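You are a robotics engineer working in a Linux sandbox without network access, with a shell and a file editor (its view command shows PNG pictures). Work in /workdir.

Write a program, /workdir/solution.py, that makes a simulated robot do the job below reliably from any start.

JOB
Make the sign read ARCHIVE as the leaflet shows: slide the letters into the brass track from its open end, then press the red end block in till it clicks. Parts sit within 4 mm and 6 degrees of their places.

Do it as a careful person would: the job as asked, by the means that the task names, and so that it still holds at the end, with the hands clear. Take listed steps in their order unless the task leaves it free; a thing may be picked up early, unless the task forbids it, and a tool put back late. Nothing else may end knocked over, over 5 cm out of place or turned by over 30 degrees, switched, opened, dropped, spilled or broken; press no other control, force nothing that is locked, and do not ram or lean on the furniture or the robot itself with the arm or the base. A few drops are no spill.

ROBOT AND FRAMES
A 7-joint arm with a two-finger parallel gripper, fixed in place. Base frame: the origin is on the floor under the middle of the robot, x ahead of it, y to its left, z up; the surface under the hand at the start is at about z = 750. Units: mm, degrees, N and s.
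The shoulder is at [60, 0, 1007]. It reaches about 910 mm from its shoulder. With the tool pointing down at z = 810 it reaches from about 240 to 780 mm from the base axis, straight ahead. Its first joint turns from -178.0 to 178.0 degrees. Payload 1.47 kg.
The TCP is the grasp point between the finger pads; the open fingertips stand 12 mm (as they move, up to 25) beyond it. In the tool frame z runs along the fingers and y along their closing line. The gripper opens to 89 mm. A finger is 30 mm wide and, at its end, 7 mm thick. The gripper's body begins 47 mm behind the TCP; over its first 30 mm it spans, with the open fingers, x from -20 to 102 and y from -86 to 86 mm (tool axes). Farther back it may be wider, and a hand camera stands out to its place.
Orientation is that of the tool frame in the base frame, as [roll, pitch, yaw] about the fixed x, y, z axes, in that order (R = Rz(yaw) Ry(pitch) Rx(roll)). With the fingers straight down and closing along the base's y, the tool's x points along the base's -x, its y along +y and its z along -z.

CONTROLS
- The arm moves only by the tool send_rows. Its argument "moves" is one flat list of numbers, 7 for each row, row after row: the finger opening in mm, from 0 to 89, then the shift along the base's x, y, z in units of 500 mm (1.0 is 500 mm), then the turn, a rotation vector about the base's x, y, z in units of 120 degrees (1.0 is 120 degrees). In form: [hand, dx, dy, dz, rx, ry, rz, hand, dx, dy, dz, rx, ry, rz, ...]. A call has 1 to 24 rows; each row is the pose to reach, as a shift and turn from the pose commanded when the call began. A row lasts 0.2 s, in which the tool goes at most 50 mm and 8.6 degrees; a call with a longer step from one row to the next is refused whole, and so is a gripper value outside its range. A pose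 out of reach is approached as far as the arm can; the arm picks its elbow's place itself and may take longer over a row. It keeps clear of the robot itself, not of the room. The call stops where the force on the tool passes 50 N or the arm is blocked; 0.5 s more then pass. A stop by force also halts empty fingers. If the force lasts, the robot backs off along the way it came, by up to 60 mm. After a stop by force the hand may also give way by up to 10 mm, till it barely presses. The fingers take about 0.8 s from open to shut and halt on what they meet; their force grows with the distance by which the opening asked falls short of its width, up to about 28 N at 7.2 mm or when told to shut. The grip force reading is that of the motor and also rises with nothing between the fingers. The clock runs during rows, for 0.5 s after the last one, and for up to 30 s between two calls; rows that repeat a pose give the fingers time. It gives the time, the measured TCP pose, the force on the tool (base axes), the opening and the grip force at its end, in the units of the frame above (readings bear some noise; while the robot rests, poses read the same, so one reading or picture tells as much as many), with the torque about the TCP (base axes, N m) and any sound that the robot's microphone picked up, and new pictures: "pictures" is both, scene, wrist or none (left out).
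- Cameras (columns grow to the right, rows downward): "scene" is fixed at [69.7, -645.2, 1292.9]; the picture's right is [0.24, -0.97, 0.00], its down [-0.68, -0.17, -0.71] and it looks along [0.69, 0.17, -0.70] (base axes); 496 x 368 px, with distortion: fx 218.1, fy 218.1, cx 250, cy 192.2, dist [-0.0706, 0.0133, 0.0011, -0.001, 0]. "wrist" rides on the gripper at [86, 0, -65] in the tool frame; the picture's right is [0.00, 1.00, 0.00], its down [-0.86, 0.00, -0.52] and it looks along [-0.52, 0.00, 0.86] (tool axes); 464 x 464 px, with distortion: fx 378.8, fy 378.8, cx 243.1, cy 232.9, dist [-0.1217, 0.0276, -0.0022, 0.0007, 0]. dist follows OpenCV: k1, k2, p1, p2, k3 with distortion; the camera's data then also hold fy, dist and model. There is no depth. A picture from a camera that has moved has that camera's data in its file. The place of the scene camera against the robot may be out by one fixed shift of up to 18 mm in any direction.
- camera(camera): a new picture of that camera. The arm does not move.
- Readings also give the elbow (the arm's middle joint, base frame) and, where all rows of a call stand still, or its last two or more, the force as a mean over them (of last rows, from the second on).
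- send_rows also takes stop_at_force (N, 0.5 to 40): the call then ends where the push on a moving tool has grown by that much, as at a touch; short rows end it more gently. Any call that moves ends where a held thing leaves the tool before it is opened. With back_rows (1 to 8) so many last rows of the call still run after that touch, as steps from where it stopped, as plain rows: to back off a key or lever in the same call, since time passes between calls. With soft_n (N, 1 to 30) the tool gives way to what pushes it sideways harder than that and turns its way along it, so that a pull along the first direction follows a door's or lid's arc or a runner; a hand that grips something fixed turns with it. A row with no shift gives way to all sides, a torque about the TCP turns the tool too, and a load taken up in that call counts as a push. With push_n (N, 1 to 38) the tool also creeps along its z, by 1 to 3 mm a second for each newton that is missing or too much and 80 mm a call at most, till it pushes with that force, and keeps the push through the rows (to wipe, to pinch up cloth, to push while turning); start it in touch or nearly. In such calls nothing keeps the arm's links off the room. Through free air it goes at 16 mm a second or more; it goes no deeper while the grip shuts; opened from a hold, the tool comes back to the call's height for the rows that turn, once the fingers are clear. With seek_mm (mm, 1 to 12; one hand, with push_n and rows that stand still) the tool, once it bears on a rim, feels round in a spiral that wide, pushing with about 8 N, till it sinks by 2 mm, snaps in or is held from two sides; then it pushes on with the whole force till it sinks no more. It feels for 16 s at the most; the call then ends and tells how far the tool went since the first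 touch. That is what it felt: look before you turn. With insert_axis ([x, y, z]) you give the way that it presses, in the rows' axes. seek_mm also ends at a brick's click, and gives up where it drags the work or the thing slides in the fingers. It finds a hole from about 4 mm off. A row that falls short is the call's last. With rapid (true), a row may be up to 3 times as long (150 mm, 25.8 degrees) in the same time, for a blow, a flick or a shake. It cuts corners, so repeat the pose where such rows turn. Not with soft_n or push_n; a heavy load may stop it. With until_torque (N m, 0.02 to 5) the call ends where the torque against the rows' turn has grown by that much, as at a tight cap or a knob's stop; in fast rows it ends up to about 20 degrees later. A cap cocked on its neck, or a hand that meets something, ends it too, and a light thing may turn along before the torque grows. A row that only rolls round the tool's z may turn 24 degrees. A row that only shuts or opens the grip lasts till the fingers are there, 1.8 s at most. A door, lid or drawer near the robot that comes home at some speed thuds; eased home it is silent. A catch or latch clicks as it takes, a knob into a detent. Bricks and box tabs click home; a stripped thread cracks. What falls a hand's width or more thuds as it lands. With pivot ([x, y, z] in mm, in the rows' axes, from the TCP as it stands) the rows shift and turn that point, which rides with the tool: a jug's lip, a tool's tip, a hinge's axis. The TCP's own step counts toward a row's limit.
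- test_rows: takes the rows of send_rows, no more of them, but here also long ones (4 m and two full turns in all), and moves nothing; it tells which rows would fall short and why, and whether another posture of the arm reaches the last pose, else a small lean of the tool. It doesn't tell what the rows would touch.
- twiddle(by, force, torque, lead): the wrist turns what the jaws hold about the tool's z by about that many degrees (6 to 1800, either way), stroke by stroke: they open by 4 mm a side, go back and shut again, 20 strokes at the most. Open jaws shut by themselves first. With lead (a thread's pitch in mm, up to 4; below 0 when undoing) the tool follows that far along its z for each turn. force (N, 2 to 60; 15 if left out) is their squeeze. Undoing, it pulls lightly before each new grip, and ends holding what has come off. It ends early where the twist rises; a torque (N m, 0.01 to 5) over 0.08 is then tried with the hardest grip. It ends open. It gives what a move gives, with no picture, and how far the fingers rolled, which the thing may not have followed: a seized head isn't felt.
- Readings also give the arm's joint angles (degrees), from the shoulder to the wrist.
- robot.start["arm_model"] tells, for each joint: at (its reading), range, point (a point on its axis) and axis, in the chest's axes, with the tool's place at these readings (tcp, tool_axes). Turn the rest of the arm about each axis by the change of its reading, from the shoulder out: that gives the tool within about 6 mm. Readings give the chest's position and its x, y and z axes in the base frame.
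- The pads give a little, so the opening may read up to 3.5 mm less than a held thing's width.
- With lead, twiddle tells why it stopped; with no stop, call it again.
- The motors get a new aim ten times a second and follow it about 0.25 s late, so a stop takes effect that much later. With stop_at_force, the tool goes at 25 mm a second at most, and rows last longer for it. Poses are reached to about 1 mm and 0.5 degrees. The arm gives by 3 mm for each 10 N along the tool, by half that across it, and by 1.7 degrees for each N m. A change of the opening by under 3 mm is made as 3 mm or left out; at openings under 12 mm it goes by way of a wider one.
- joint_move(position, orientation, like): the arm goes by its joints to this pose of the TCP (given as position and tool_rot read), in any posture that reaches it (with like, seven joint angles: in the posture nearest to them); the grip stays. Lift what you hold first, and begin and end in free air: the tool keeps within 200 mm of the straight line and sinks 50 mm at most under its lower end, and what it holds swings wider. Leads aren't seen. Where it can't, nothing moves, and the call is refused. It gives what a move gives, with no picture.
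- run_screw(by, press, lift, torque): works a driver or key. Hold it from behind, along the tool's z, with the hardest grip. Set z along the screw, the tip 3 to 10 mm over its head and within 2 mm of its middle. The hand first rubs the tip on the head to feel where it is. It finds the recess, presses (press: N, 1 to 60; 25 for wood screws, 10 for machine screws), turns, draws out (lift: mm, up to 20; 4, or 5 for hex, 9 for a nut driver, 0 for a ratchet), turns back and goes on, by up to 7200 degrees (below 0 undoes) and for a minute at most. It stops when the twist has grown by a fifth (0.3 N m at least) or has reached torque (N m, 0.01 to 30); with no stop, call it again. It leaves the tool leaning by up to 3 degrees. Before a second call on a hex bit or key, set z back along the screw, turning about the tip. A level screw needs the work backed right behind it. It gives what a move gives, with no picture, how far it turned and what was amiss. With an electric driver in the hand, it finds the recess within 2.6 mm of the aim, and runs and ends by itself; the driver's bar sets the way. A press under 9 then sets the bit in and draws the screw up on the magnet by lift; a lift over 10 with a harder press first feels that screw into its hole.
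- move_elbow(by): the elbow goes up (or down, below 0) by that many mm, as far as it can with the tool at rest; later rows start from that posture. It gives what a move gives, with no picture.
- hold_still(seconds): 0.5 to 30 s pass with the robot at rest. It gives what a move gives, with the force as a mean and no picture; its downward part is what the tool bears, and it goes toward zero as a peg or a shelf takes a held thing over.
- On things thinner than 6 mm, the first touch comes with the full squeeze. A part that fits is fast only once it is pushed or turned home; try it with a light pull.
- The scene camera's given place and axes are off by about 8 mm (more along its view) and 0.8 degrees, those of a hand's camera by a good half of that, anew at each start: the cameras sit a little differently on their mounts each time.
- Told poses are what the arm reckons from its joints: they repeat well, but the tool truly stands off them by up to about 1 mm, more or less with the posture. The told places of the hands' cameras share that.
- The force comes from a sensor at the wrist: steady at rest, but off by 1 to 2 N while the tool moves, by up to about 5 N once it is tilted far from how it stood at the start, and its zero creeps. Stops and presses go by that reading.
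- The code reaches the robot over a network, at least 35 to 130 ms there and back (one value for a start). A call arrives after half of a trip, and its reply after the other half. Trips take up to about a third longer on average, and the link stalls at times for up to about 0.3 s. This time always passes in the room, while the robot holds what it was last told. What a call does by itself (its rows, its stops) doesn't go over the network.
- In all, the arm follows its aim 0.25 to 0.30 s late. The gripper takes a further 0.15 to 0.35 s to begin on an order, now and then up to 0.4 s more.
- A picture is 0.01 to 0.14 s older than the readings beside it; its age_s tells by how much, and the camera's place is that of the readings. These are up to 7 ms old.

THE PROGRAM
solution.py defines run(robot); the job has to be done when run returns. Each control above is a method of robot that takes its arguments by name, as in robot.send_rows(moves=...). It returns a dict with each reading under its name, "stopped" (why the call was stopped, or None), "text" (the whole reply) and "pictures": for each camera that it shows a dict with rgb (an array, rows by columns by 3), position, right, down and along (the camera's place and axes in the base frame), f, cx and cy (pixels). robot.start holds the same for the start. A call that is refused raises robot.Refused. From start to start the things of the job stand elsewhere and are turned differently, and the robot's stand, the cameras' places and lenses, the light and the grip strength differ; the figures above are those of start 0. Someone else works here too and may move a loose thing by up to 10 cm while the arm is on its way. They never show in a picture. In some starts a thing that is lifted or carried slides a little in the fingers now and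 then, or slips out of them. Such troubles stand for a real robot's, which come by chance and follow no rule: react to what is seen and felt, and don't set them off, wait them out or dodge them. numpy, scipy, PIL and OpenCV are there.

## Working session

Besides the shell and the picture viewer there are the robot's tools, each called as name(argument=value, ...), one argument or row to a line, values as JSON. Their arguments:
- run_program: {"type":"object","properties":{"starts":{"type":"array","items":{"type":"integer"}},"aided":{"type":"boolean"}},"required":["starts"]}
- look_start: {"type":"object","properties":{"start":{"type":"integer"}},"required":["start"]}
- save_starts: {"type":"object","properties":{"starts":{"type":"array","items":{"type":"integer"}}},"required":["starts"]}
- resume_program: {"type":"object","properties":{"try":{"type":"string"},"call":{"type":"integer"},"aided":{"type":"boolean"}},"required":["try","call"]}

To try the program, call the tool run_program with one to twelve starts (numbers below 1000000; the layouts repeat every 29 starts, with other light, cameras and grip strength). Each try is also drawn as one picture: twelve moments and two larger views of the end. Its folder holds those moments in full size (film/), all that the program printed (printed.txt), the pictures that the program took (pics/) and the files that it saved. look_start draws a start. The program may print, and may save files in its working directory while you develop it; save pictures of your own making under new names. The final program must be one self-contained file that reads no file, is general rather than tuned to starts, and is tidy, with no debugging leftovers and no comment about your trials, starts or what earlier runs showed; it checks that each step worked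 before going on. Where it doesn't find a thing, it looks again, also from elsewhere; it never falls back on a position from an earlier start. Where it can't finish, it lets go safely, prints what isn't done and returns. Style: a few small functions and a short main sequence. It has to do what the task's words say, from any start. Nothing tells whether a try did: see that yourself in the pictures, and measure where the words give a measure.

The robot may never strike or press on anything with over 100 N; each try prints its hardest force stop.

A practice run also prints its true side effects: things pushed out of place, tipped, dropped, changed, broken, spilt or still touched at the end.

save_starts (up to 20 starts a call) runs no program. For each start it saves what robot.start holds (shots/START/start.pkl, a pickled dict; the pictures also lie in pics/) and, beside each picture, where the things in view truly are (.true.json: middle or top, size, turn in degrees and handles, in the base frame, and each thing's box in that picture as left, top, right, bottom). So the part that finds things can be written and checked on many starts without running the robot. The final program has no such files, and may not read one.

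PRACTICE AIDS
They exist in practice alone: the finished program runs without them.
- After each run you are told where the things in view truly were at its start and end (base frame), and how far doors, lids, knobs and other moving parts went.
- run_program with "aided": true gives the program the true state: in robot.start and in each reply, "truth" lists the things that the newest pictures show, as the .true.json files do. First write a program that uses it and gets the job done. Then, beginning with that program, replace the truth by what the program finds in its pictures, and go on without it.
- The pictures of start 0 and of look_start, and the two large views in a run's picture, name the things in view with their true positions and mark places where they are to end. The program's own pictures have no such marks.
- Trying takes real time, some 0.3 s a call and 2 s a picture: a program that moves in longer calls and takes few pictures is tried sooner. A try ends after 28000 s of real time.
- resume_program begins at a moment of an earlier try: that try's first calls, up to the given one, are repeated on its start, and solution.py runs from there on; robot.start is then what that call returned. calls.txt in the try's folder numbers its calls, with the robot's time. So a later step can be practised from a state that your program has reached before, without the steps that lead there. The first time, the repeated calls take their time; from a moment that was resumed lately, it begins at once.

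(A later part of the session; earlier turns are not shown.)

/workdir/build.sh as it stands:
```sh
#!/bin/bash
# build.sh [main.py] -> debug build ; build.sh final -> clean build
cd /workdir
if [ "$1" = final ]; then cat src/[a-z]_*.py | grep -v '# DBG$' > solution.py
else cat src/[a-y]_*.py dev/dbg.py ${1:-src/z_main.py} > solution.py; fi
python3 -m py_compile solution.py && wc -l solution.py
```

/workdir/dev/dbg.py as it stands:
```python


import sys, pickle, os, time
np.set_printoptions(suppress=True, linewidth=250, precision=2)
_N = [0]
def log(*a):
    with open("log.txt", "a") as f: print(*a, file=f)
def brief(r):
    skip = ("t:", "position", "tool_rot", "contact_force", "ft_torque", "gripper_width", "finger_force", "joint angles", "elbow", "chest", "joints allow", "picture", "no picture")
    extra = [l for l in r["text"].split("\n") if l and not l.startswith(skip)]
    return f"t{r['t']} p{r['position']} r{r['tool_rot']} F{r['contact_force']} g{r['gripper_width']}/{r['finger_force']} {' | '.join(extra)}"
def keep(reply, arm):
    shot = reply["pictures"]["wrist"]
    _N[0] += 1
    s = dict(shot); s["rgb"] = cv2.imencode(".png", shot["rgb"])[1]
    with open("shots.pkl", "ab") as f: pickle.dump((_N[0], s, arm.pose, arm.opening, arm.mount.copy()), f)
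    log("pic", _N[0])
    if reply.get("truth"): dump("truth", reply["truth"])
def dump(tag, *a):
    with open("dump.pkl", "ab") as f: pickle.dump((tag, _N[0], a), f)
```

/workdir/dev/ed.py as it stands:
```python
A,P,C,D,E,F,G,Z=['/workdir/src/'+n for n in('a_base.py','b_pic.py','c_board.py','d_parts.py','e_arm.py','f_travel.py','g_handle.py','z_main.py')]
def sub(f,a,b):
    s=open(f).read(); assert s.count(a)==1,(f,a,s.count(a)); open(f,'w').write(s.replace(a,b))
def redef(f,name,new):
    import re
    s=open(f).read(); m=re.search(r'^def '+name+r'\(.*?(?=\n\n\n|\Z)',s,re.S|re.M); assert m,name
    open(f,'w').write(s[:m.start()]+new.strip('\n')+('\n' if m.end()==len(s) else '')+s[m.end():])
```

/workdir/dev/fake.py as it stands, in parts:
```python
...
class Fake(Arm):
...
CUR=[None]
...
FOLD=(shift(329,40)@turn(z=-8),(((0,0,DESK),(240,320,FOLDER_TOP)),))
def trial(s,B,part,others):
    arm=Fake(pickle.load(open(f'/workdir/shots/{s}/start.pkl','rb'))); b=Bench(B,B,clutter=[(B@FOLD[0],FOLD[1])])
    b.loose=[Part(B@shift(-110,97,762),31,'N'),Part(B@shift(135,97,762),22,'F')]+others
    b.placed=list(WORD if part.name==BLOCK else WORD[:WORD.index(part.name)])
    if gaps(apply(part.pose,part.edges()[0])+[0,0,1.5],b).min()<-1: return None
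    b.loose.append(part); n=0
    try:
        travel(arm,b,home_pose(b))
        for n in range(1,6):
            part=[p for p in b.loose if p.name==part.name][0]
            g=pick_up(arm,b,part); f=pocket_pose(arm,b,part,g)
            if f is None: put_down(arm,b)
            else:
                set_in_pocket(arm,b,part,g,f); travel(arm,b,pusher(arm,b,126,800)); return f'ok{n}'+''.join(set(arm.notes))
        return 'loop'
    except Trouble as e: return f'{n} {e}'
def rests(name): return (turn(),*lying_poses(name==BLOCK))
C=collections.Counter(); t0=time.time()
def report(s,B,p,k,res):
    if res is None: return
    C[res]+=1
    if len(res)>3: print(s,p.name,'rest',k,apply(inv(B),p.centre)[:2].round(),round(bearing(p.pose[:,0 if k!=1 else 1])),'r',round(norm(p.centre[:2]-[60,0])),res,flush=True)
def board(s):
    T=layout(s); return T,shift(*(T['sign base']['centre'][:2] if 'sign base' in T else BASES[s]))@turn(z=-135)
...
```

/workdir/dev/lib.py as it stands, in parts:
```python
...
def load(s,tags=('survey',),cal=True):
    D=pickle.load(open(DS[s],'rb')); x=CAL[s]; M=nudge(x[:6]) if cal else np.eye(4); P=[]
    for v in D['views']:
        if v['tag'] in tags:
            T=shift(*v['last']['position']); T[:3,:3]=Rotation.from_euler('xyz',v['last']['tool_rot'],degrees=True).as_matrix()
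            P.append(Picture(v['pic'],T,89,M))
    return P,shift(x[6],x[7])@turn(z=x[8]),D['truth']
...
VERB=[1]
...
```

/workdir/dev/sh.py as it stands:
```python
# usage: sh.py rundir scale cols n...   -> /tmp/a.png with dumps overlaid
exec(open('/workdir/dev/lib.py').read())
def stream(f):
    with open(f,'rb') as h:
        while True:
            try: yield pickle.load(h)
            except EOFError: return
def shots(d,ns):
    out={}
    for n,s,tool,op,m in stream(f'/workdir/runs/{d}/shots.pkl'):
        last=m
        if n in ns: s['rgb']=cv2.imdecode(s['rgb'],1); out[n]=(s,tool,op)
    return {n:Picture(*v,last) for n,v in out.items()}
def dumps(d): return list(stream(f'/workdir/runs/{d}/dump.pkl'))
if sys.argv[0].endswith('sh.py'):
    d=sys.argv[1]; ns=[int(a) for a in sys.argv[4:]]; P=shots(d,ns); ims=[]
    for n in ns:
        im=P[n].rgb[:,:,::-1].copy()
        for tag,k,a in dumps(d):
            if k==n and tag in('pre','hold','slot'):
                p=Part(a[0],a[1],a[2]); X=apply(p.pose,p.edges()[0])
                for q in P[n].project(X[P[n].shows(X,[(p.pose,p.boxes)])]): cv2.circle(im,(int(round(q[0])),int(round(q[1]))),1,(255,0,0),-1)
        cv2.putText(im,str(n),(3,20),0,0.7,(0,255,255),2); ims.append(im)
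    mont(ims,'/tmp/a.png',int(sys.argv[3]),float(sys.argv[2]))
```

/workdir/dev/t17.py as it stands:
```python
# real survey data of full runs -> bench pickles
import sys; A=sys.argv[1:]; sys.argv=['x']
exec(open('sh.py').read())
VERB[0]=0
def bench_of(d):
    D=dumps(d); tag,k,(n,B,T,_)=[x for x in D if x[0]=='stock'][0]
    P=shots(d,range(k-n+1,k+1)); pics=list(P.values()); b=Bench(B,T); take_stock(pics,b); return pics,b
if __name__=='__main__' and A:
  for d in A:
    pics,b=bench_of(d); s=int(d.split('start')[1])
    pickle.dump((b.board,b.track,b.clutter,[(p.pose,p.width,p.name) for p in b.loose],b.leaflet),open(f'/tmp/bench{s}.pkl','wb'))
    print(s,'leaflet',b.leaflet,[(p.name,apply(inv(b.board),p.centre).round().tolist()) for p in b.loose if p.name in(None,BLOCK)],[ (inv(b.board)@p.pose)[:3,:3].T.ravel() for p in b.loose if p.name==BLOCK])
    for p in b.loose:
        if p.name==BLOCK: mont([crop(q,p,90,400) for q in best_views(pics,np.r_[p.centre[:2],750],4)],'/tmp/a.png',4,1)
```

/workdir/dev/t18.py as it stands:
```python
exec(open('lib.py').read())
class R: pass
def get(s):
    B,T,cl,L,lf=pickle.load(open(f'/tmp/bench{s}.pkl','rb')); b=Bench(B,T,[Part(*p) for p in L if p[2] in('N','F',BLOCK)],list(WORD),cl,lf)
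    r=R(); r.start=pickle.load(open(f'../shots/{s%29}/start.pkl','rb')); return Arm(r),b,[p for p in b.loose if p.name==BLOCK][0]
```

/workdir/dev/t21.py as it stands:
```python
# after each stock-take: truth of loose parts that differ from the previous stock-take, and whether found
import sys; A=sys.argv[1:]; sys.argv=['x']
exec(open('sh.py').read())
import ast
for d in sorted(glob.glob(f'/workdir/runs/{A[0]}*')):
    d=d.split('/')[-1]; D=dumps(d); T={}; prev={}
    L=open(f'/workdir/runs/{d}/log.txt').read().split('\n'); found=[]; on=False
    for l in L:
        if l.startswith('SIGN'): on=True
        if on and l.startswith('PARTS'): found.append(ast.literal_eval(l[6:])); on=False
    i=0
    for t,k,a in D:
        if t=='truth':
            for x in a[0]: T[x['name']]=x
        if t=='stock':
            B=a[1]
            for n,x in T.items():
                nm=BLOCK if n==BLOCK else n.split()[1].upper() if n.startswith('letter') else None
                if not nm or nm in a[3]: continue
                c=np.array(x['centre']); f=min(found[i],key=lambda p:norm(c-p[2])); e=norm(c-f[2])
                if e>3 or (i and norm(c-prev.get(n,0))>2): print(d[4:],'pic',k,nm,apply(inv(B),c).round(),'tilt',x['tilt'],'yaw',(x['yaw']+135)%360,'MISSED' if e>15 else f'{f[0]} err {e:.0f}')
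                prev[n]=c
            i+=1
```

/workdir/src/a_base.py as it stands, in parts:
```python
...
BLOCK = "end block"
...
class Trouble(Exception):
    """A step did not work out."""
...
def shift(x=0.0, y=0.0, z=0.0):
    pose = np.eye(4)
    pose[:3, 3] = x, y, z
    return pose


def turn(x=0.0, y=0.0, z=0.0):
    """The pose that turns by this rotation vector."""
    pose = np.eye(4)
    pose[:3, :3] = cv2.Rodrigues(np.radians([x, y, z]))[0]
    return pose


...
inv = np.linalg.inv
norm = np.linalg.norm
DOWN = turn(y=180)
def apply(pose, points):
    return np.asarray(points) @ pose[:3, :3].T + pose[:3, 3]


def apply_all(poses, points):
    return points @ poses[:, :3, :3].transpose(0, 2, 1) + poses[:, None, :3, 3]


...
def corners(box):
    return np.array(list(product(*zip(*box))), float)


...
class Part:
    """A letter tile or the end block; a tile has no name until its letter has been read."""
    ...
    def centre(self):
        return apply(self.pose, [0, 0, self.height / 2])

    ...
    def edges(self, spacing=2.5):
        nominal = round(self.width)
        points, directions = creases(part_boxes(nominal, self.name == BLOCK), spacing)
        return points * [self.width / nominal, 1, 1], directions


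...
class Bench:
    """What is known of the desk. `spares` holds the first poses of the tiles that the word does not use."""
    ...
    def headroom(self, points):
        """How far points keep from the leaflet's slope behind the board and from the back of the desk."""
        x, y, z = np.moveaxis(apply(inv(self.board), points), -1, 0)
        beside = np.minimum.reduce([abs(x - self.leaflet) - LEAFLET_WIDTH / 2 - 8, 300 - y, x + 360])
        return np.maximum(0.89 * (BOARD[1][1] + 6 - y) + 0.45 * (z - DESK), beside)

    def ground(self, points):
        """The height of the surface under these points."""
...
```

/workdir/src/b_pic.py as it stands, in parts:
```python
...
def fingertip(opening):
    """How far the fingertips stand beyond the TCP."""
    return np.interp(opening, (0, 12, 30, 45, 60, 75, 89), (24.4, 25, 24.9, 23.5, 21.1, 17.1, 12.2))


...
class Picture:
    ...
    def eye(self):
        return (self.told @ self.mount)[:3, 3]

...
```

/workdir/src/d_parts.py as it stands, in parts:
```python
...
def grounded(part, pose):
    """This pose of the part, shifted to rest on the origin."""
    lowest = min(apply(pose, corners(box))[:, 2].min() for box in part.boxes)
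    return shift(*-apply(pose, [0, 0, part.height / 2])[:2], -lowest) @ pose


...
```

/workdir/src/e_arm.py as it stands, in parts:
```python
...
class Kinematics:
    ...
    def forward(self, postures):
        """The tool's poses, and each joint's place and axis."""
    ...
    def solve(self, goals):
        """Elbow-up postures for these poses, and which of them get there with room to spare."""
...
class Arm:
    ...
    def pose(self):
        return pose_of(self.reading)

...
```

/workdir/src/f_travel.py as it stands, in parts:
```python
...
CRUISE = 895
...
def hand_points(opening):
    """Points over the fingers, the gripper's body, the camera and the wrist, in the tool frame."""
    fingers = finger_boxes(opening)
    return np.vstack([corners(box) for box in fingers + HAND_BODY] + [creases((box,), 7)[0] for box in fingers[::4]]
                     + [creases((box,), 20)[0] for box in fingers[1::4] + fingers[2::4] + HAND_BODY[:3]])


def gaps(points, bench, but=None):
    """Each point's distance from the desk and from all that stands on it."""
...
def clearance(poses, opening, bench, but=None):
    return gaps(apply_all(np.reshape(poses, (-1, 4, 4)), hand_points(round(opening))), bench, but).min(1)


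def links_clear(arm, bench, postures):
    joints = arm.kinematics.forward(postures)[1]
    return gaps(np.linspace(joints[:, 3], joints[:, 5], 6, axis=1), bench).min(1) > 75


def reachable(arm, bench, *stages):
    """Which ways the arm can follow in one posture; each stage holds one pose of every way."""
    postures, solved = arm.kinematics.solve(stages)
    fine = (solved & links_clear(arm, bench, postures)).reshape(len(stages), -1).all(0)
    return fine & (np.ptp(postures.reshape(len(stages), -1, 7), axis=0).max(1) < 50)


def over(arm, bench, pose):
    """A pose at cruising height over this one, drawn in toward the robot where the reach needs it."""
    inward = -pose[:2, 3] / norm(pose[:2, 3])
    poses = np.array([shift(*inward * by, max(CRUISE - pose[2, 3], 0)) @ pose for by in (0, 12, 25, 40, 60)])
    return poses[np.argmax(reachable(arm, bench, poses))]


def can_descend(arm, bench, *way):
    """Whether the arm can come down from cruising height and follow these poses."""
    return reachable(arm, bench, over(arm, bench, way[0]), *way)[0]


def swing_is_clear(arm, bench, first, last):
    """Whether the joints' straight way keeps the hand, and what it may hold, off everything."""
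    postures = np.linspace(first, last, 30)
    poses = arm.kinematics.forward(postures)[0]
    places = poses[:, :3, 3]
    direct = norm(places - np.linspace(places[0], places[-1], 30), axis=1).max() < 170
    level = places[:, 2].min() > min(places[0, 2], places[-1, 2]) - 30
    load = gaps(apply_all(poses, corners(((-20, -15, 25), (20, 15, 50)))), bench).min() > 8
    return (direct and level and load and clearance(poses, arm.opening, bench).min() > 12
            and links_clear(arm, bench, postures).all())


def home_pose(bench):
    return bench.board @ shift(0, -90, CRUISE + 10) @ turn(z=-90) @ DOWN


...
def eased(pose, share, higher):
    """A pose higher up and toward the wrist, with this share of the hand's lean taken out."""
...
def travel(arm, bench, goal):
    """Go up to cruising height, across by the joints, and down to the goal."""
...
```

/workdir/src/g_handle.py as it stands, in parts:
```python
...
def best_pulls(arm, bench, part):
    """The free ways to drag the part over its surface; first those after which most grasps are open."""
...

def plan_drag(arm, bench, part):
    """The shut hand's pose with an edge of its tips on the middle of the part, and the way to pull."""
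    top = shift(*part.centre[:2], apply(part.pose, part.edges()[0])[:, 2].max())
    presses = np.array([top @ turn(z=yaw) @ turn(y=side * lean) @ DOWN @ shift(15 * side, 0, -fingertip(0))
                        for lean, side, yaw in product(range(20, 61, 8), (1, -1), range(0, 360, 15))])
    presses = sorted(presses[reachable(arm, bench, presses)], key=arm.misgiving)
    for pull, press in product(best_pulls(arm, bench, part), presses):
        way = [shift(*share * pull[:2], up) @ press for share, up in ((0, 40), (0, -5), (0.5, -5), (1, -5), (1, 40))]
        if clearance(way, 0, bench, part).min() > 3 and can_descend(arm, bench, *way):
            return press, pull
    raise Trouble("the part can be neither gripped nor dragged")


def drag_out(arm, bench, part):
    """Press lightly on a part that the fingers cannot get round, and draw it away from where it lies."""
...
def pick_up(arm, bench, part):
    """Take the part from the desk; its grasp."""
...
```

run_program(
  starts=[65,36],
  aided=true,
)

```text
start 65: the program crashed; ended at 1436 s after 782 calls; force stops 0; side effects: none; picture: runs/021_start65/film.png
truly, at the start (base frame, mm): letter a tile middle [349.0, -526.0, 782.0], turned 101.0 degrees; letter r tile middle [76.0, -568.0, 763.0], turned 138.0 degrees; letter c tile middle [397.0, -322.0, 782.0], turned -172.0 degrees; letter h tile middle [134.0, -619.0, 782.0], turned 179.0 degrees; letter i tile middle [312.0, -609.0, 782.0], turned -69.0 degrees; letter v tile middle [206.0, -424.0, 765.0], turned -35.0 degrees; letter e tile middle [495.0, -372.0, 782.0], turned 35.0 degrees; end block middle [229.0, -814.0, 758.0], turned 155.0 degrees; sign base middle [257.0, -511.0, 785.0], turned -135.0 degrees
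truly, at the end (base frame, mm): letter a tile middle [349.0, -526.0, 782.0], turned 101.0 degrees; letter r tile middle [76.0, -568.0, 763.0], turned 138.0 degrees; letter c tile middle [397.0, -322.0, 782.0], turned -172.0 degrees; letter h tile middle [134.0, -619.0, 782.0], turned 179.0 degrees; letter i tile middle [312.0, -609.0, 782.0], turned -69.0 degrees; letter e tile middle [495.0, -372.0, 782.0], turned 35.0 degrees; end block middle [229.0, -814.0, 758.0], turned 155.0 degrees; sign parts board middle [294.0, -548.0, 764.0], turned -135.0 degrees; sign base middle [257.0, -511.0, 785.0], turned -135.0 degrees; letter n tile middle [403.0, -502.0, 782.0], turned -135.0 degrees; letter f tile middle [230.0, -675.0, 782.0], turned -135.0 degrees; sign leaflet middle [458.0, -705.0, 883.0], turned -134.0 degrees; pay envelope middle [651.0, -789.0, 804.0], turned -43.0 degrees; card box middle [649.0, -790.0, 792.0], turned -132.0 degrees; document envelope middle [432.0, -974.0, 935.0], turned -133.0 degrees; index card middle [622.0, -311.0, 751.0], turned -132.0 degrees
truly, parts that move: white-clipped folder cover turns from 0 (shut) to 182 (open) degrees: -0 at the start, -0 to -0 on the way, -0 at the end; manila folder cover turns from 0 (shut) to 182 (open) degrees: -0 at the start, -0 to -0 on the way, -0 at the end; navy folder cover turns from 0 (shut) to 182 (open) degrees: -0 at the start, -0 to -0 on the way, -0 at the end; stationery drawer slides from 0 (shut) to 270 (open) mm: 0 at the start, 0 to 0 on the way, 0 at the end
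end block: the arm has no clear way; looking again
end block: the arm has no clear way; looking again
end block: the arm has no clear way; looking again
end block: the arm has no clear way; looking again
end block: the part can be neither gripped nor dragged; looking again
end block: the arm has no clear way; looking again
end block: the arm has no clear way; looking again
end block: the arm has no clear way; looking again
end block: the part can be neither gripped nor dragged; looking again
end block: the arm has no clear way; looking again
end block: the arm has no clear way; looking again
end block: the arm has no clear way; looking again
Traceback (most recent call last):
  File "solution.py", line 1625, in run
    persist(arm, bench, stand, BLOCK)
    ~~~~~~~^^^^^^^^^^^^^^^^^^^^^^^^^^
  File "solution.py", line 1581, in persist
    raise Trouble(f"{name} could not be put in place")
<run_path>.Trouble: end block could not be put in place

start 36: the program ran to its end; ended at 764 s after 438 calls; force stops 0; side effects: none; picture: runs/021_start36/film.png
truly, at the start (base frame, mm): letter a tile middle [349.0, -526.0, 782.0], turned 101.0 degrees; letter r tile middle [76.0, -568.0, 763.0], turned 138.0 degrees; letter c tile middle [397.0, -322.0, 782.0], turned -172.0 degrees; letter h tile middle [134.0, -619.0, 782.0], turned 179.0 degrees; letter i tile middle [312.0, -609.0, 782.0], turned -69.0 degrees; letter v tile middle [206.0, -424.0, 765.0], turned -35.0 degrees; letter e tile middle [495.0, -372.0, 782.0], turned 35.0 degrees; end block middle [229.0, -814.0, 758.0], turned 155.0 degrees; letter n tile middle [403.0, -502.0, 782.0], turned -135.0 degrees; sign base middle [257.0, -511.0, 785.0], turned -135.0 degrees; index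 card middle [622.0, -311.0, 751.0], turned -132.0 degrees; sign parts board middle [294.0, -548.0, 764.0], turned -135.0 degrees; rubber stamp middle [700.0, -375.0, 789.0], turned -130.0 degrees
truly, at the end (base frame, mm): letter a tile middle [349.0, -526.0, 782.0], turned 101.0 degrees; letter r tile middle [76.0, -568.0, 763.0], turned 138.0 degrees; letter c tile middle [397.0, -322.0, 782.0], turned -172.0 degrees; letter h tile middle [134.0, -619.0, 782.0], turned 179.0 degrees; letter i tile middle [312.0, -609.0, 782.0], turned -69.0 degrees; letter v tile middle [206.0, -424.0, 765.0], turned -35.0 degrees; letter e tile middle [495.0, -372.0, 782.0], turned 35.0 degrees; end block middle [-35.0, -646.0, 762.0], turned 60.0 degrees; letter f tile middle [230.0, -675.0, 782.0], turned -135.0 degrees; white-clipped folder middle [72.0, -983.0, 763.0], turned -143.0 degrees; white-clipped folder cover middle [58.0, -987.0, 766.0], turned to -0.0 degrees (shut 0.0, open 182.0); navy folder middle [33.0, -1002.0, 752.0], turned -142.0 degrees; navy folder cover middle [21.0, -1008.0, 754.0], turned to -0.0 degrees (shut 0.0, open 182.0); sign base middle [257.0, -511.0, 785.0], turned -135.0 degrees; sign parts board middle [294.0, -548.0, 764.0], turned -135.0 degrees
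truly, parts that move: white-clipped folder cover turns from 0 (shut) to 182 (open) degrees: -0 at the start, -0 to -0 on the way, -0 at the end; manila folder cover turns from 0 (shut) to 182 (open) degrees: -0 at the start, -0 to -0 on the way, -0 at the end; navy folder cover turns from 0 (shut) to 182 (open) degrees: -0 at the start, -0 to -0 on the way, -0 at the end; stationery drawer slides from 0 (shut) to 270 (open) mm: 0 at the start, 0 to 0 on the way, 0 at the end
end block: the part can be neither gripped nor dragged; looking again
end block: the part can be neither gripped nor dragged; looking again
end block: the part can be neither gripped nor dragged; looking again
end block: the part can be neither gripped nor dragged; looking again
```

```bash
cd /workdir/runs; grep -n "DRAG\|GRASP\|TROUBLE" 021_start36/log.txt | cut -c1-200; grep "^PARTS" 021_start36/log.txt | grep -o "'end block[^)]*)\|(None[^)]*)" | tr '\n' ' '; echo; grep -A22 "^DRAG" 021_start36/log.txt | cut -c1-230; grep "DRAG" 021_start65/log.txt | cut -c1-200
```

```text
117:TROUBLE end block the part can be neither gripped nor dragged
240:TROUBLE end block the part can be neither gripped nor dragged
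347:TROUBLE end block the part can be neither gripped nor dragged
437:TROUBLE end block the part can be neither gripped nor dragged
550:GRASP end block 409 span 32.75360785753905 open 40.75360785753905 tool in part [ 0.26 -0.2  -0.94 -0.69 -0.73 -0.03 10.38 26.34  8.27] lean [ 45.  45. 102.]
586:GRASP end block 250 span 32 open 54 tool in part [ 1.   -0.   -0.   -0.   -0.98  0.17  0.   23.35  7.88] lean [  2.   1. 101.]
626:GRASP end block 197 span 32 open 54 tool in part [-1.    0.    0.   -0.   -1.   -0.    0.   24.71 15.  ] lean [13. 66. 24.]
'end block', 32, [229, -814, 758], -0.2) (None, 24, [495, -373, 782], 1.0) 'end block', 32, [229, -814, 758], -0.2) (None, 24, [495, -373, 783], 1.0) (None, 14, [344, -476, 772], -0.1) 'end block', 32, [229, -814, 758], -0.2) 'end block', 32, [229, -814, 758], -0.2) (None, 24, [495, -373, 782], 1.0) 'end block', 32, [229, -814, 758], -0.2) (None, 24, [495, -373, 782], 1.0) (None, 24, [495, -373, 782], 1.0) 
DRAG end block [33.8  -9.09  0.  ] [ 0.    0.69 -0.72] 0.6946583704589971
DRAG end block [33.8  -9.09  0.  ] [ 0.    0.69 -0.72] 0.6946583704589971
DRAG end block [33.8  -9.09  0.  ] [ 0.    0.69 -0.72] 0.6946583704589971
DRAG end block [33.8  -9.09  0.  ] [ 0.    0.69 -0.72] 0.6946583704589971
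DRAG end block [33.8  -9.09  0.  ] [ 0.    0.69 -0.72] 0.6946583704589971
DRAG end block [33.8  -9.09  0.  ] [ 0.    0.69 -0.72] 0.6946583704589971
DRAG end block [33.8  -9.09  0.  ] [ 0.    0.69 -0.72] 0.6946583704589971
DRAG end block [33.8  -9.09  0.  ] [ 0.    0.69 -0.72] 0.6946583704589971
DRAG end block [33.8  -9.09  0.  ] [ 0.    0.69 -0.72] 0.6946583704589971
DRAG end block [33.8  -9.09  0.  ] [ 0.    0.69 -0.72] 0.6946583704589971
```

```bash
cd /workdir/dev; python3 t17.py 021_start36; cat > t31.py <<'E'
exec(open('t18.py').read())
for s in (65,36):
    arm,b,p=get(s); print(s,b.leaflet,[(u@b.board[:3,:2]).round().tolist() for u in best_pulls(arm,b,p)])
    top = shift(*p.centre[:2], apply(p.pose, p.edges()[0])[:, 2].max()); print(top[2,3])
    O=list(product(range(20, 61, 4), (1, -1), range(0, 360, 5)))
    P=np.array([top @ turn(z=yaw) @ turn(y=side * lean) @ DOWN @ shift(15 * side, 0, -fingertip(0)) for lean,side,yaw in O])
    pull=b.board[:3,:3]@[34,-9,0]
    ok=reachable(arm,b,P,shift(*pull)@P); n=0
    for o,t in compress(zip(O,P),ok):
        g=gaps(apply(shift(z=-5)@t,hand_points(0)),b,p); c=clearance(shift(*pull[:2],-5)@t,0,b,p)[0]
        if min(g.min(),c)>1 and o[1]==1:
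            ov=over(arm,b,t); print(o[0],(o[2]+135)%360,round(g.min(),1),hand_points(0)[g.argmin()],round(c,1),'desc',can_descend(arm,b,t,shift(*pull[:2],40)@t),'over clear',clearance(ov,89,b).round(),(ov-t)[:3,3]@b.board[:3,:3])
E
python3 t31.py
```

```text
36 leaflet -4.0 [('end block', [232.0, 195.0, 758.0]), (None, [-267.0, 70.0, 782.0])] [array([ 0.35, -0.94,  0.02, -0.19, -0.05,  0.98, -0.92, -0.34, -0.19])]
65 -2.0 [[68.0, -18.0], [70.0, -0.0], [34.0, -9.0], [68.0, 18.0], [61.0, 35.0], [50.0, 49.0], [35.0, 61.0], [18.0, 68.0], [0.0, 70.0], [35.0, -0.0], [34.0, 9.0], [30.0, 17.0], [25.0, 25.0], [18.0, 30.0], [9.0, 34.0], [0.0, 35.0]]
770.0227314339227
44 265 1.5 [ 16.  -30.   -7.6] 7.4 desc True over clear [27.] [ 0.    0.   97.01]
44 270 3.7 [-15.  -13.   10.4] 7.6 desc True over clear [31.] [ 0.    0.   97.01]
48 260 1.9 [ 16.  -30.   -7.6] 4.6 desc True over clear [26.] [ 0.   0.  97.5]
48 265 2.8 [-15.  -13.   10.4] 6.0 desc True over clear [30.] [ 0.   0.  97.5]
48 270 3.7 [-15.  -13.   10.4] 6.1 desc True over clear [34.] [ 0.   0.  97.5]
48 275 2.9 [ 15.  -13.   10.4] 5.1 desc True over clear [37.] [ 0.   0.  97.5]
52 255 1.3 [-15.  -13.   10.4] 2.2 desc False over clear [25.] [ 0.    0.   98.13]
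52 260 2.0 [-15.  -13.   10.4] 3.1 desc True over clear [28.] [ 0.    0.   98.13]
52 275 3.1 [ 15.  -13.   10.4] 3.7 desc True over clear [40.] [ 0.    0.   98.13]
56 275 3.3 [ 15.  -13.   10.4] 2.6 desc True over clear [42.] [ 0.   0.  98.9]
60 275 2.4 [-16.  -30.   -7.6] 1.7 desc True over clear [45.] [ 0.    0.   99.79]
36 -4.0 [[68.0, -18.0], [70.0, 0.0], [34.0, -9.0], [68.0, 18.0], [61.0, 35.0], [49.0, 50.0], [35.0, 61.0], [18.0, 68.0], [-0.0, 70.0], [30.0, -17.0], [35.0, 0.0], [34.0, 9.0], [30.0, 18.0], [25.0, 25.0], [17.0, 30.0], [9.0, 34.0], [-0.0, 35.0]]
769.4882641988619
44 270 2.9 [ 16.  -22.5  -7.6] 8.2 desc True over clear [31.] [ 0.    0.   97.54]
48 265 3.3 [ 16.  -30.   -7.6] 6.4 desc True over clear [29.] [ 0.    0.   98.04]
48 270 5.5 [ 15.  -13.   10.4] 6.7 desc True over clear [33.] [ 0.    0.   98.04]
52 255 1.1 [ 16.  -30.   -7.6] 2.8 desc False over clear [24.] [ 0.    0.   98.67]
52 260 3.1 [-15.  -13.    1.4] 3.7 desc True over clear [28.] [ 0.    0.   98.67]
52 275 4.9 [ 15.  -13.   10.4] 4.4 desc True over clear [39.] [ 0.    0.   98.67]
56 275 4.6 [-16.  -30.   -7.6] 3.4 desc True over clear [42.] [ 0.    0.   99.43]
60 275 2.4 [-16.  -30.   -7.6] 1.6 desc True over clear [44.] [  0.     0.   100.32]
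```

```bash
cd /workdir/dev; grep -B3 -A3 "^DRAG" ../runs/021_start65/log.txt | head -9 | cut -c1-220; grep "^swing" ../runs/021_start65/log.txt | sed -n 34,38p | cut -c1-200; cat > t32.py <<'E'
import sys; sys.argv=['x','none']
exec(open('t18.py').read()); get0=get
exec(open('fake.py').read())
_,b,p=get0(65); arm=Fake(pickle.load(open('../shots/7/start.pkl','rb')))
press,pull=plan_drag(arm,b,p); travel(arm,b,home_pose(b)); o1=over(arm,b,press); o2=over(arm,b,o1); o3=over(arm,b,shift(z=40)@press)
print(o1[:3,3],o2[:3,3],o3[:3,3],arm.kinematics.solve([o1,o2,press]))
VERB[0]=1
travel(arm,b,o1)
E
python3 t32.py 2>&1 | tail -12
```

```text
lean 128 12
cand [-267.   70.  782.] E 24 up [ 0.01 -0.    1.  ] fit [0.68 0.67 0.67] 128 3 pale 0.65 [(0.71, 'F'), (0.91, 'E')]
STEP end block 30.87194453
DRAG end block [33.8  -9.09  0.  ] [ 0.    0.69 -0.72] 0.6946583704589971
TROUBLE end block the arm has no clear way
STEP end block 40.276345462
swing [-27.  13.  -1. 103.   3.  63. -75.] dq 0.0 t144.2 p[540.2, -243.5, 957.3] r[179.9, -3.0, 45.2] F[0.4, -0.1, 0.1] g88.8/0.0 
--
pic 69
swing [-54.  28.  -1.  92.  -8.  61. -88.] dq 2.0 t110.4 p[381.7, -501.8, 897.4] r[179.9, 7.1, 36.1] F[-0.3, 0.4, -0.4] g88.8/0.1 
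swing [-65.  21.  -1. 103.   7.  52. 123.] dq 1.0 t115.5 p[311.3, -515.7, 897.2] r[-179.9, 7.2, 166.6] F[0.6, 0.5, 0.4] g88.8/0.0 
swing [-63.  44.   0.  64.   2.  79.  15.] dq 0.0 t118.6 p[357.5, -564.1, 896.6] r[-179.9, 6.8, -78.7] F[0.6, 0.5, 0.2] g88.8/0.1 
swing [-40.  37.   1.  75.  -2.  75.  -9.] dq 1.0 t120.8 p[529.9, -389.8, 897.2] r[-179.9, 6.9, -29.6] F[0.2, 0.2, -0.1] g88.8/0.2 
swing [ -36.   14.   -0.  112.   -6.   48. -132.] dq 1.0 t124.2 p[488.8, -331.6, 897.1] r[-179.9, 6.9, 100.6] F[0.2, 0.5, -0.3] g88.8/0.1 
[ 225.18 -807.27  895.  ] [ 225.18 -807.27  895.  ] [ 225.18 -807.27  895.  ] (array([[-86.15,  59.77,   6.6 ,  53.21,  35.93,  36.89, -62.95],
       [-86.15,  59.77,   6.6 ,  53.21,  35.93,  36.89, -62.95],
       [-89.27,  69.78,  14.86,  51.73,  31.32,  28.9 , -66.87]]), array([ True,  True,  True]))
Traceback (most recent call last):
  File "/workdir/dev/t32.py", line 8, in <module>
    travel(arm,b,o1)
    ~~~~~~^^^^^^^^^^
  File "/workdir/src/f_travel.py", line 125, in travel
    raise Trouble("the arm has no clear way")
Trouble: the arm has no clear way
```

```bash
cd /workdir/dev; sed -i '$d' t32.py; cat >> t32.py <<'E'
for how in ((0.5, 10), (1, 10), (0.5, 70), (0, 70)):
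    e=eased(o1,*how); q,ok=arm.kinematics.solve([e,o1,home_pose(b)]); print(how,ok[0],q[0])
    for first in (q[0],):
        Q=np.linspace(first,q[1],30); P=arm.kinematics.forward(Q)[0]; pl=P[:,:3,3]
        print('  direct',norm(pl-np.linspace(pl[0],pl[-1],30),axis=1).max(),'level',pl[:,2].min(),'load',gaps(apply_all(P, corners(((-20, -15, 25), (20, 15, 50)))), b).min(),'clear',clearance(P,89,b).min(),links_clear(arm,b,Q).all())
Q=np.linspace(q[2],q[1],30); P=arm.kinematics.forward(Q)[0]; pl=P[:,:3,3]
print('  direct',norm(pl-np.linspace(pl[0],pl[-1],30),axis=1).max(),'level',pl[:,2].min(),'load',gaps(apply_all(P, corners(((-20, -15, 25), (20, 15, 50)))), b).min(),'clear',clearance(P,89,b).min(),links_clear(arm,b,Q).all())
print(clearance(o1,89,b),clearance(o1,0,b), apply(inv(b.board),o1[:3,3]))
E
python3 t32.py 2>&1 | tail -11
```

```text
       [-89.27,  69.78,  14.86,  51.73,  31.32,  28.9 , -66.87]]), array([ True,  True,  True]))
(0.5, 10) False [-84.25  70.65   2.08  22.8   12.42  69.33 -41.45]
  direct 14.018149292272405 level 894.9999999999998 load -3.083233528908522 clear 31.415310060031885 True
(1, 10) False [-82.03  74.17   1.04  11.35  -1.02  92.19 -36.68]
  direct 33.99780986221947 level 890.6052909448085 load -5.445617718278584 clear 31.415310060031885 True
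(0.5, 70) False [-84.31  69.7    1.97  15.27  11.82  77.24 -39.54]
  direct 19.395515618372837 level 894.9999999999998 load -1.7502116739801394 clear 31.415310060031885 True
(0, 70) True [-85.57  56.29   4.4   48.55  33.3   44.07 -57.09]
  direct 1.1390402040933543 level 894.9999999999998 load 1.7572188464537817 clear 31.415310060031885 True
  direct 48.74618998321061 level 894.9999999999998 load -2.438839016883371 clear 31.415310060031885 True
[31.42] [19.96] [232.71 187.53 895.  ]
```

```bash
cd /workdir/dev; cat > /tmp/e3.py <<'E'
exec(open('/workdir/dev/ed.py').read())
redef(F,'over','''
def roomy(poses, opening, bench):
    """In which poses the hand, and what it may hold, are well off everything."""
    load = gaps(apply_all(poses, corners(((-20, -15, 25), (20, 15, 50)))), bench).min(1)
    return (load > 8) & (clearance(poses, opening, bench) > 12)


def over(arm, bench, pose):
    """A pose at cruising height over this one, drawn in toward the robot where reach or room need it."""
    inward = -pose[:2, 3] / norm(pose[:2, 3])
    poses = np.array([shift(*inward * by, max(CRUISE - pose[2, 3], 0)) @ pose for by in (0, 12, 25, 40, 60)])
    return poses[np.argmax(reachable(arm, bench, poses) * (1 + roomy(shift(*-5 * inward) @ poses, 0, bench)))]
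''')
sub(F,'''    """Whether the joints' straight way keeps the hand, and what it may hold, off everything."""''','''    """Whether the joints' straight way is a direct one that keeps off everything."""''')
sub(F,'''    load = gaps(apply_all(poses, corners(((-20, -15, 25), (20, 15, 50)))), bench).min() > 8
    return (direct and level and load and clearance(poses, arm.opening, bench).min() > 12
            and links_clear(arm, bench, postures).all())
''','''    return direct and level and roomy(poses, arm.opening, bench).all() and links_clear(arm, bench, postures).all()
''')
sub(A,"LEAFLET_WIDTH / 2 - 8,","LEAFLET_WIDTH / 2 - 4,")
sub(A,"BOARD[1][1] + 6 - y","BOARD[1][1] + 11 - y")
redef(G,'plan_drag','''
def plan_drag(arm, bench, part):
    """The shut hand's pose with an edge of its tips on top of the part, and the way to pull."""
    top = shift(*part.centre[:2], apply(part.pose, part.edges()[0])[:, 2].max())
    presses = np.array([top @ turn(z=yaw) @ shift(-beyond * side) @ turn(y=lean * side) @ DOWN @ shift(15 * side, 0, -fingertip(0))
                        for beyond, lean, side, yaw in product((0, 6), range(20, 61, 5), (1, -1), range(0, 360, 10))])
    presses = presses[reachable(arm, bench, presses)]
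    presses = presses[clearance(shift(z=-4) @ presses, 0, bench, part) > 2]
    for pull, press in product(best_pulls(arm, bench, part), sorted(presses, key=arm.misgiving)):
        way = [shift(*share * pull[:2], up) @ press for share, up in ((0, 40), (0.5, -4), (1, -4), (1, 40))]
        if clearance(way, 0, bench, part).min() > 2 and can_descend(arm, bench, *way):
            return press, pull
    raise Trouble("the part can be neither gripped nor dragged")
''')
E
python3 /tmp/e3.py
cat > t33.py <<'E'
# random blocks near the rim / behind the board: t33.py seed n
import sys; AA=sys.argv[1:]; sys.argv=['x','none']
src=open('fake.py').read().replace("clutter=[(B@FOLD[0],FOLD[1])])","clutter=[(B@FOLD[0],FOLD[1])],leaflet=LF[0])").replace("            g=pick_up(arm,b,part); f=","""            try: g=pick_up(arm,b,part)
            except Trouble as e:
                if 'had to be' in str(e): arm.notes.append('drag'); continue
                raise
            f=""").replace("range(1,6)","range(1,8)")
exec(src); LF=[0]
_pd=plan_drag; _do=drag_out
def plan_drag(a,b,p): r=_pd(a,b,p); CUR[0]=r[1]; return r
def drag_out(a,b,p):
    _do(a,b,p); z0=b.ground(p.centre); p.pose=shift(*CUR[0])@p.pose; p.pose=shift(z=b.ground(p.centre)-z0)@p.pose
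rng=np.random.default_rng(int(AA[0]))
while sum(C.values())<int(AA[1]):
    s=int(rng.integers(29)); T,B=board(s); LF[0]=rng.uniform(-40,30)
    p=Part(np.eye(4),32,BLOCK); x,y=rng.uniform(110,340),rng.uniform(40,215)
    if np.hypot(x-222,y-95)>125 or (y<125 and x<270): continue
    c=apply(B,[x,y,0]); z=Bench(B,B).ground(c)
    if z>770 or norm(c[:2]-[60,0])>860: continue
    p.pose=shift(*c[:2],z)@turn(z=rng.uniform(0,360))@grounded(p,rests(BLOCK)[2])
    report(s,B,p,2,trial(s,B,p,[]))
print(dict(C),round(time.time()-t0))
E
(timeout 550 python3 t33.py 1 50 > /tmp/o1 2>&1 &  timeout 550 python3 t33.py 2 50 > /tmp/o2 2>&1; wait); cat /tmp/o1 /tmp/o2
```

```text
12 end block rest 2 [312. 166.] 14 r 794 ok4drag
18 end block rest 2 [323. 164.] 123 r 859 ok4drag
8 end block rest 2 [309. 192.] 71 r 835 ok4drag
15 end block rest 2 [278. 211.] 138 r 772 ok4drag
4 end block rest 2 [274. 193.] 98 r 852 1 the arm has no clear way
2 end block rest 2 [313.  78.] 77 r 789 ok4drag
{'ok4drag': 5, 'ok3': 40, 'ok4': 1, 'ok2': 3, '1 the arm has no clear way': 1} 258
2 end block rest 2 [294. 178.] -141 r 852 ok4drag
{'ok3': 38, 'ok4': 5, 'ok2': 6, 'ok4drag': 1} 217
```

```bash
cd /workdir; ./build.sh dev/x6.py
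```

```text
1630 solution.py
```

run_program(
  starts=[65,36],
  aided=true,
)

```text
start 65: the program crashed; ended at 1566 s after 862 calls; force stops 0; side effects: none; picture: runs/022_start65/film.png
truly, at the start (base frame, mm): letter a tile middle [349.0, -526.0, 782.0], turned 101.0 degrees; letter r tile middle [76.0, -568.0, 763.0], turned 138.0 degrees; letter c tile middle [397.0, -322.0, 782.0], turned -172.0 degrees; letter h tile middle [134.0, -619.0, 782.0], turned 179.0 degrees; letter i tile middle [312.0, -609.0, 782.0], turned -69.0 degrees; letter v tile middle [206.0, -424.0, 765.0], turned -35.0 degrees; letter e tile middle [495.0, -372.0, 782.0], turned 35.0 degrees; end block middle [229.0, -814.0, 758.0], turned 155.0 degrees; sign base middle [257.0, -511.0, 785.0], turned -135.0 degrees
truly, at the end (base frame, mm): letter a tile middle [349.0, -526.0, 782.0], turned 101.0 degrees; letter r tile middle [76.0, -568.0, 763.0], turned 138.0 degrees; letter c tile middle [397.0, -322.0, 782.0], turned -172.0 degrees; letter h tile middle [134.0, -619.0, 782.0], turned 179.0 degrees; letter i tile middle [312.0, -609.0, 782.0], turned -69.0 degrees; letter e tile middle [495.0, -372.0, 782.0], turned 35.0 degrees; end block middle [196.0, -884.0, 758.0], turned 161.0 degrees; sign parts board middle [294.0, -548.0, 764.0], turned -135.0 degrees; sign base middle [257.0, -511.0, 785.0], turned -135.0 degrees; letter n tile middle [403.0, -502.0, 782.0], turned -135.0 degrees; letter f tile middle [230.0, -675.0, 782.0], turned -135.0 degrees; sign leaflet middle [458.0, -705.0, 883.0], turned -134.0 degrees; pay envelope middle [651.0, -789.0, 804.0], turned -43.0 degrees; card box middle [649.0, -790.0, 792.0],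 turned -132.0 degrees; document envelope middle [432.0, -974.0, 935.0], turned -133.0 degrees; index card middle [622.0, -311.0, 751.0], turned -132.0 degrees
truly, parts that move: white-clipped folder cover turns from 0 (shut) to 182 (open) degrees: -0 at the start, -0 to -0 on the way, -0 at the end; manila folder cover turns from 0 (shut) to 182 (open) degrees: -0 at the start, -0 to -0 on the way, -0 at the end; navy folder cover turns from 0 (shut) to 182 (open) degrees: -0 at the start, -0 to -0 on the way, -0 at the end; stationery drawer slides from 0 (shut) to 270 (open) mm: 0 at the start, 0 to 0 on the way, 0 at the end
end block: the part had to be dragged into the open; looking again
end block: the fingers missed the part; looking again
end block: the part had to be dragged into the open; looking again
end block: the fingers missed the part; looking again
end block: the part had to be dragged into the open; looking again
end block: the fingers missed the part; looking again
end block: the part can be neither gripped nor dragged; looking again
end block: the part can be neither gripped nor dragged; looking again
end block: the part can be neither gripped nor dragged; looking again
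end block: the part can be neither gripped nor dragged; looking again
end block: the part can be neither gripped nor dragged; looking again
end block: the part can be neither gripped nor dragged; looking again
Traceback (most recent call last):
  File "solution.py", line 1630, in run
    persist(arm, bench, stand, BLOCK)
    ~~~~~~~^^^^^^^^^^^^^^^^^^^^^^^^^^
  File "solution.py", line 1586, in persist
    raise Trouble(f"{name} could not be put in place")
<run_path>.Trouble: end block could not be put in place

start 36: the program ran to its end; ended at 342 s after 192 calls; force stops 0; side effects: none; picture: runs/022_start36/film.png
truly, at the start (base frame, mm): letter a tile middle [349.0, -526.0, 782.0], turned 101.0 degrees; letter r tile middle [76.0, -568.0, 763.0], turned 138.0 degrees; letter c tile middle [397.0, -322.0, 782.0], turned -172.0 degrees; letter h tile middle [134.0, -619.0, 782.0], turned 179.0 degrees; letter i tile middle [312.0, -609.0, 782.0], turned -69.0 degrees; letter v tile middle [206.0, -424.0, 765.0], turned -35.0 degrees; letter e tile middle [495.0, -372.0, 782.0], turned 35.0 degrees; end block middle [229.0, -814.0, 758.0], turned 155.0 degrees; letter n tile middle [403.0, -502.0, 782.0], turned -135.0 degrees; sign base middle [257.0, -511.0, 785.0], turned -135.0 degrees; index card middle [622.0, -311.0, 751.0], turned -132.0 degrees; sign parts board middle [294.0, -548.0, 764.0], turned -135.0 degrees; rubber stamp middle [700.0, -375.0, 789.0], turned -130.0 degrees
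truly, at the end (base frame, mm): letter a tile middle [349.0, -526.0, 782.0], turned 101.0 degrees; letter r tile middle [76.0, -568.0, 763.0], turned 138.0 degrees; letter c tile middle [397.0, -322.0, 782.0], turned -172.0 degrees; letter h tile middle [134.0, -619.0, 782.0], turned 179.0 degrees; letter i tile middle [312.0, -609.0, 782.0], turned -69.0 degrees; letter v tile middle [206.0, -424.0, 765.0], turned -35.0 degrees; letter e tile middle [495.0, -372.0, 782.0], turned 35.0 degrees; end block middle [-31.0, -650.0, 762.0], turned -3.0 degrees; letter f tile middle [230.0, -675.0, 782.0], turned -135.0 degrees; white-clipped folder middle [72.0, -983.0, 763.0], turned -143.0 degrees; white-clipped folder cover middle [58.0, -987.0, 766.0], turned to -0.0 degrees (shut 0.0, open 182.0); sign base middle [257.0, -511.0, 785.0], turned -135.0 degrees; navy folder middle [33.0, -1002.0, 752.0], turned -142.0 degrees; navy folder cover middle [21.0, -1008.0, 754.0], turned to -0.0 degrees (shut 0.0, open 182.0); sign parts board middle [294.0, -548.0, 764.0], turned -135.0 degrees
truly, parts that move: white-clipped folder cover turns from 0 (shut) to 182 (open) degrees: -0 at the start, -0 to -0 on the way, -0 at the end; manila folder cover turns from 0 (shut) to 182 (open) degrees: -0 at the start, -0 to -0 on the way, -0 at the end; navy folder cover turns from 0 (shut) to 182 (open) degrees: -0 at the start, -0 to -0 on the way, -0 at the end; stationery drawer slides from 0 (shut) to 270 (open) mm: 0 at the start, 0 to 0 on the way, 0 at the end
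end block: the part had to be dragged into the open; looking again
```

```bash
cd /workdir/runs; for s in 36 65; do grep "DRAG\|GRASP\|TROUBLE.*missed\|^PRE " 022_start$s/log.txt | cut -c1-190; done; grep -A16 "^PRE " 022_start65/log.txt | grep -v "^pic\|^swing" | head -9 | cut -c1-230; cd ../dev; python3 t21.py 022 | head; grep -B9 "fingers missed" ../runs/020_start70/log.txt | cut -c1-220; grep -B40 "fingers missed" ../runs/020_start70/log.txt | grep GRASP
```

```text
DRAG end block [ 67.62 -18.08   0.  ] [ 0.2   0.74 -0.64] 0.7660444431189779
GRASP end block 345 span 29.48822697060461 open 51.488226970604615 tool in part [ 0.41  0.91 -0.02 -0.64  0.27 -0.72  9.55 -3.74 31.54] lean [45. 45.  2.]
PRE [0.65 0.58 0.39] 35 [-0.24  0.68  0.01] [-0.17  0.16 -0.26]
DRAG end block [ 67.6  -18.18   0.  ] [ 0.18  0.68 -0.71] 0.7071067811865474
GRASP end block 396 span 38.67292906926369 open 60.67292906926369 tool in part [ 0.75 -0.13 -0.65 -0.47 -0.79 -0.39 17.24 25.67 24.38] lean [ 45.  45. 101.]
PRE [0.77 0.57 0.7 ] 47 [ 0.49  0.73 -0.04] [-0.01  0.11  0.24]
TROUBLE end block the fingers missed the part
DRAG end block [ 17.47 -30.33   0.  ] [ 0.35  0.74 -0.57] 0.8191520442889917
GRASP end block 481 span 37.964535523042024 open 45.964535523042024 tool in part [ 0.86 -0.11 -0.5  -0.36 -0.83 -0.43 13.7  26.98 26.18] lean [ 45.  45. 103.]
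PRE [0.82 0.64 0.68] 52 [ 0.49  0.78 -0.09] [0.03 0.08 0.8 ]
TROUBLE end block the fingers missed the part
DRAG end block [ 17.47 -30.33   0.  ] [ 0.35  0.74 -0.57] 0.8191520442889917
GRASP end block 523 span 34.951012350302335 open 42.951012350302335 tool in part [ 0.96 -0.06 -0.29 -0.21 -0.83 -0.51  8.85 27.65 29.3 ] lean [ 45.  45. 102.]
PRE [0.84 0.64 0.7 ] 53 [0.54 0.48 0.02] [-0.01  0.05  0.4 ]
TROUBLE end block the fingers missed the part
PRE [0.77 0.57 0.7 ] 47 [ 0.49  0.73 -0.04] [-0.01  0.11  0.24]
send [ 12.1 -32.3 -35.5  -0.1   0.    0.5] 11 {'stop_at_force': 5} t289.9 p[188.5, -847.2, 781.1] r[-180.0, -44.9, -69.8] F[-0.1, 1.1, -0.4] g60.8/0.1 
send [0. 0. 0. 0. 0. 0.] 3 {} t292.1 p[188.5, -847.3, 782.2] r[-179.9, -45.0, -69.8] F[0.2, 1.5, 2.1] g0.0/21.9 mean force: [0.03, 1.31, 0.9]
send [0. 0. 0. 0. 0. 0.] 3 {} t294.3 p[188.7, -847.0, 780.9] r[179.9, -45.2, -69.6] F[-0.2, 0.7, -0.2] g60.8/0.1 mean force: [-0.15, 0.93, 0.1]
send [-12.3  33.3  35.2  -0.    0.   -0. ] 6 {} t296.1 p[175.9, -814.4, 816.0] r[179.9, -45.2, -69.6] F[-0.4, 1.0, -0.3] g60.8/0.0 
TROUBLE end block the fingers missed the part
STEP end block 74.859840727
send [ 0.  0. 79. -0.  0. -0.] 5 {} t297.8 p[176.5, -813.2, 895.1] r[179.9, -45.2, -69.6] F[-0.2, 1.0, -0.5] g60.8/0.0 
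send [0. 0. 0. 0. 0. 0.] 3 {} t299.6 p[175.9, -814.4, 895.2] r[179.9, -45.2, -69.6] F[0.2, 0.9, -0.5] g88.8/0.1 mean force: [-0.06, 0.96, -0.58]
start36 pic 66 end block [269. 194. 762.] tilt 0 yaw 289.0 end block err 0
start65 pic 66 end block [298. 213. 758.] tilt 102 yaw 293.0 end block err 1
start65 pic 97 end block [297. 219. 758.] tilt 102 yaw 303.0 end block err 2
start65 pic 158 I [ 31. 109. 782.] tilt 0 yaw 66.0 MISSED
start65 pic 158 end block [296. 224. 758.] tilt 102 yaw 307.0 end block err 2
start65 pic 194 end block [307. 215. 758.] tilt 102 yaw 309.0 end block err 2
start65 pic 225 end block [308. 221. 758.] tilt 102 yaw 296.0 end block err 1
start65 pic 225 N [-109.   98.  782.] tilt 0 yaw 0.0 MISSED
start65 pic 288 I [ 31. 109. 782.] tilt 0 yaw 66.0 MISSED
start65 pic 288 N [-109.   98.  782.] tilt 0 yaw 0.0 MISSED
swing [-59. -10.  -0. 142.  -1.  43. 103.] dq 4.0 t625.3 p[263.3, -350.0, 895.2] r[-175.2, 0.1, -161.9] F[-0.4, -1.1, -0.3] g88.9/0.2 
send [0. 0. 0. 0. 0. 0.] 3 {} t627.1 p[263.3, -350.2, 895.3] r[-175.2, 0.1, -161.9] F[-0.2, -1.0, -0.1] g62.0/0.1 mean force: [-0.19, -1.13, -0.23]
send [  0.2   0.2 -64.6  -0.   -0.2   0. ] 14 {'stop_at_force': 6} t630.6 p[263.1, -349.6, 830.5] r[-175.2, 0.1, -161.9] F[-0.3, -0.9, -0.1] g62.0/0.1 
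pic 92
PRE [0.89 0.63 0.91] 70 [ 0.22  0.17 -0.02] [-0.   -0.11 -0.07]
send [  2.1  -4.2 -49.6  -0.   -0.3  -0.1] 11 {'stop_at_force': 5} t633.5 p[265.4, -353.6, 780.5] r[-175.2, 0.6, -161.9] F[-0.3, -1.0, -0.1] g62.0/0.2 
send [0. 0. 0. 0. 0. 0.] 3 {} t635.4 p[265.5, -353.9, 780.7] r[-175.2, 0.6, -161.9] F[-0.3, -1.3, -0.1] g30.8/0.1 mean force: [-0.27, -1.12, -0.13]
send [0. 0. 0. 0. 0. 0.] 3 {} t637.2 p[265.5, -353.9, 780.7] r[-175.2, 0.6, -161.9] F[-0.3, -1.1, -0.1] g62.0/0.0 mean force: [-0.27, -1.2, -0.13]
send [-1.8  3.8 49.8 -0.  -0.   0. ] 7 {} t639.2 p[263.8, -350.2, 830.9] r[-175.0, 0.7, -161.9] F[-0.3, -1.2, -0.3] g62.0/0.0 
TROUBLE V the fingers missed the part
GRASP None 250 span 40 open 62 tool in part [ 0.    0.    1.    0.   -1.    0.    0.   22.97 20.  ] lean [ 5.  5. 95.]
```

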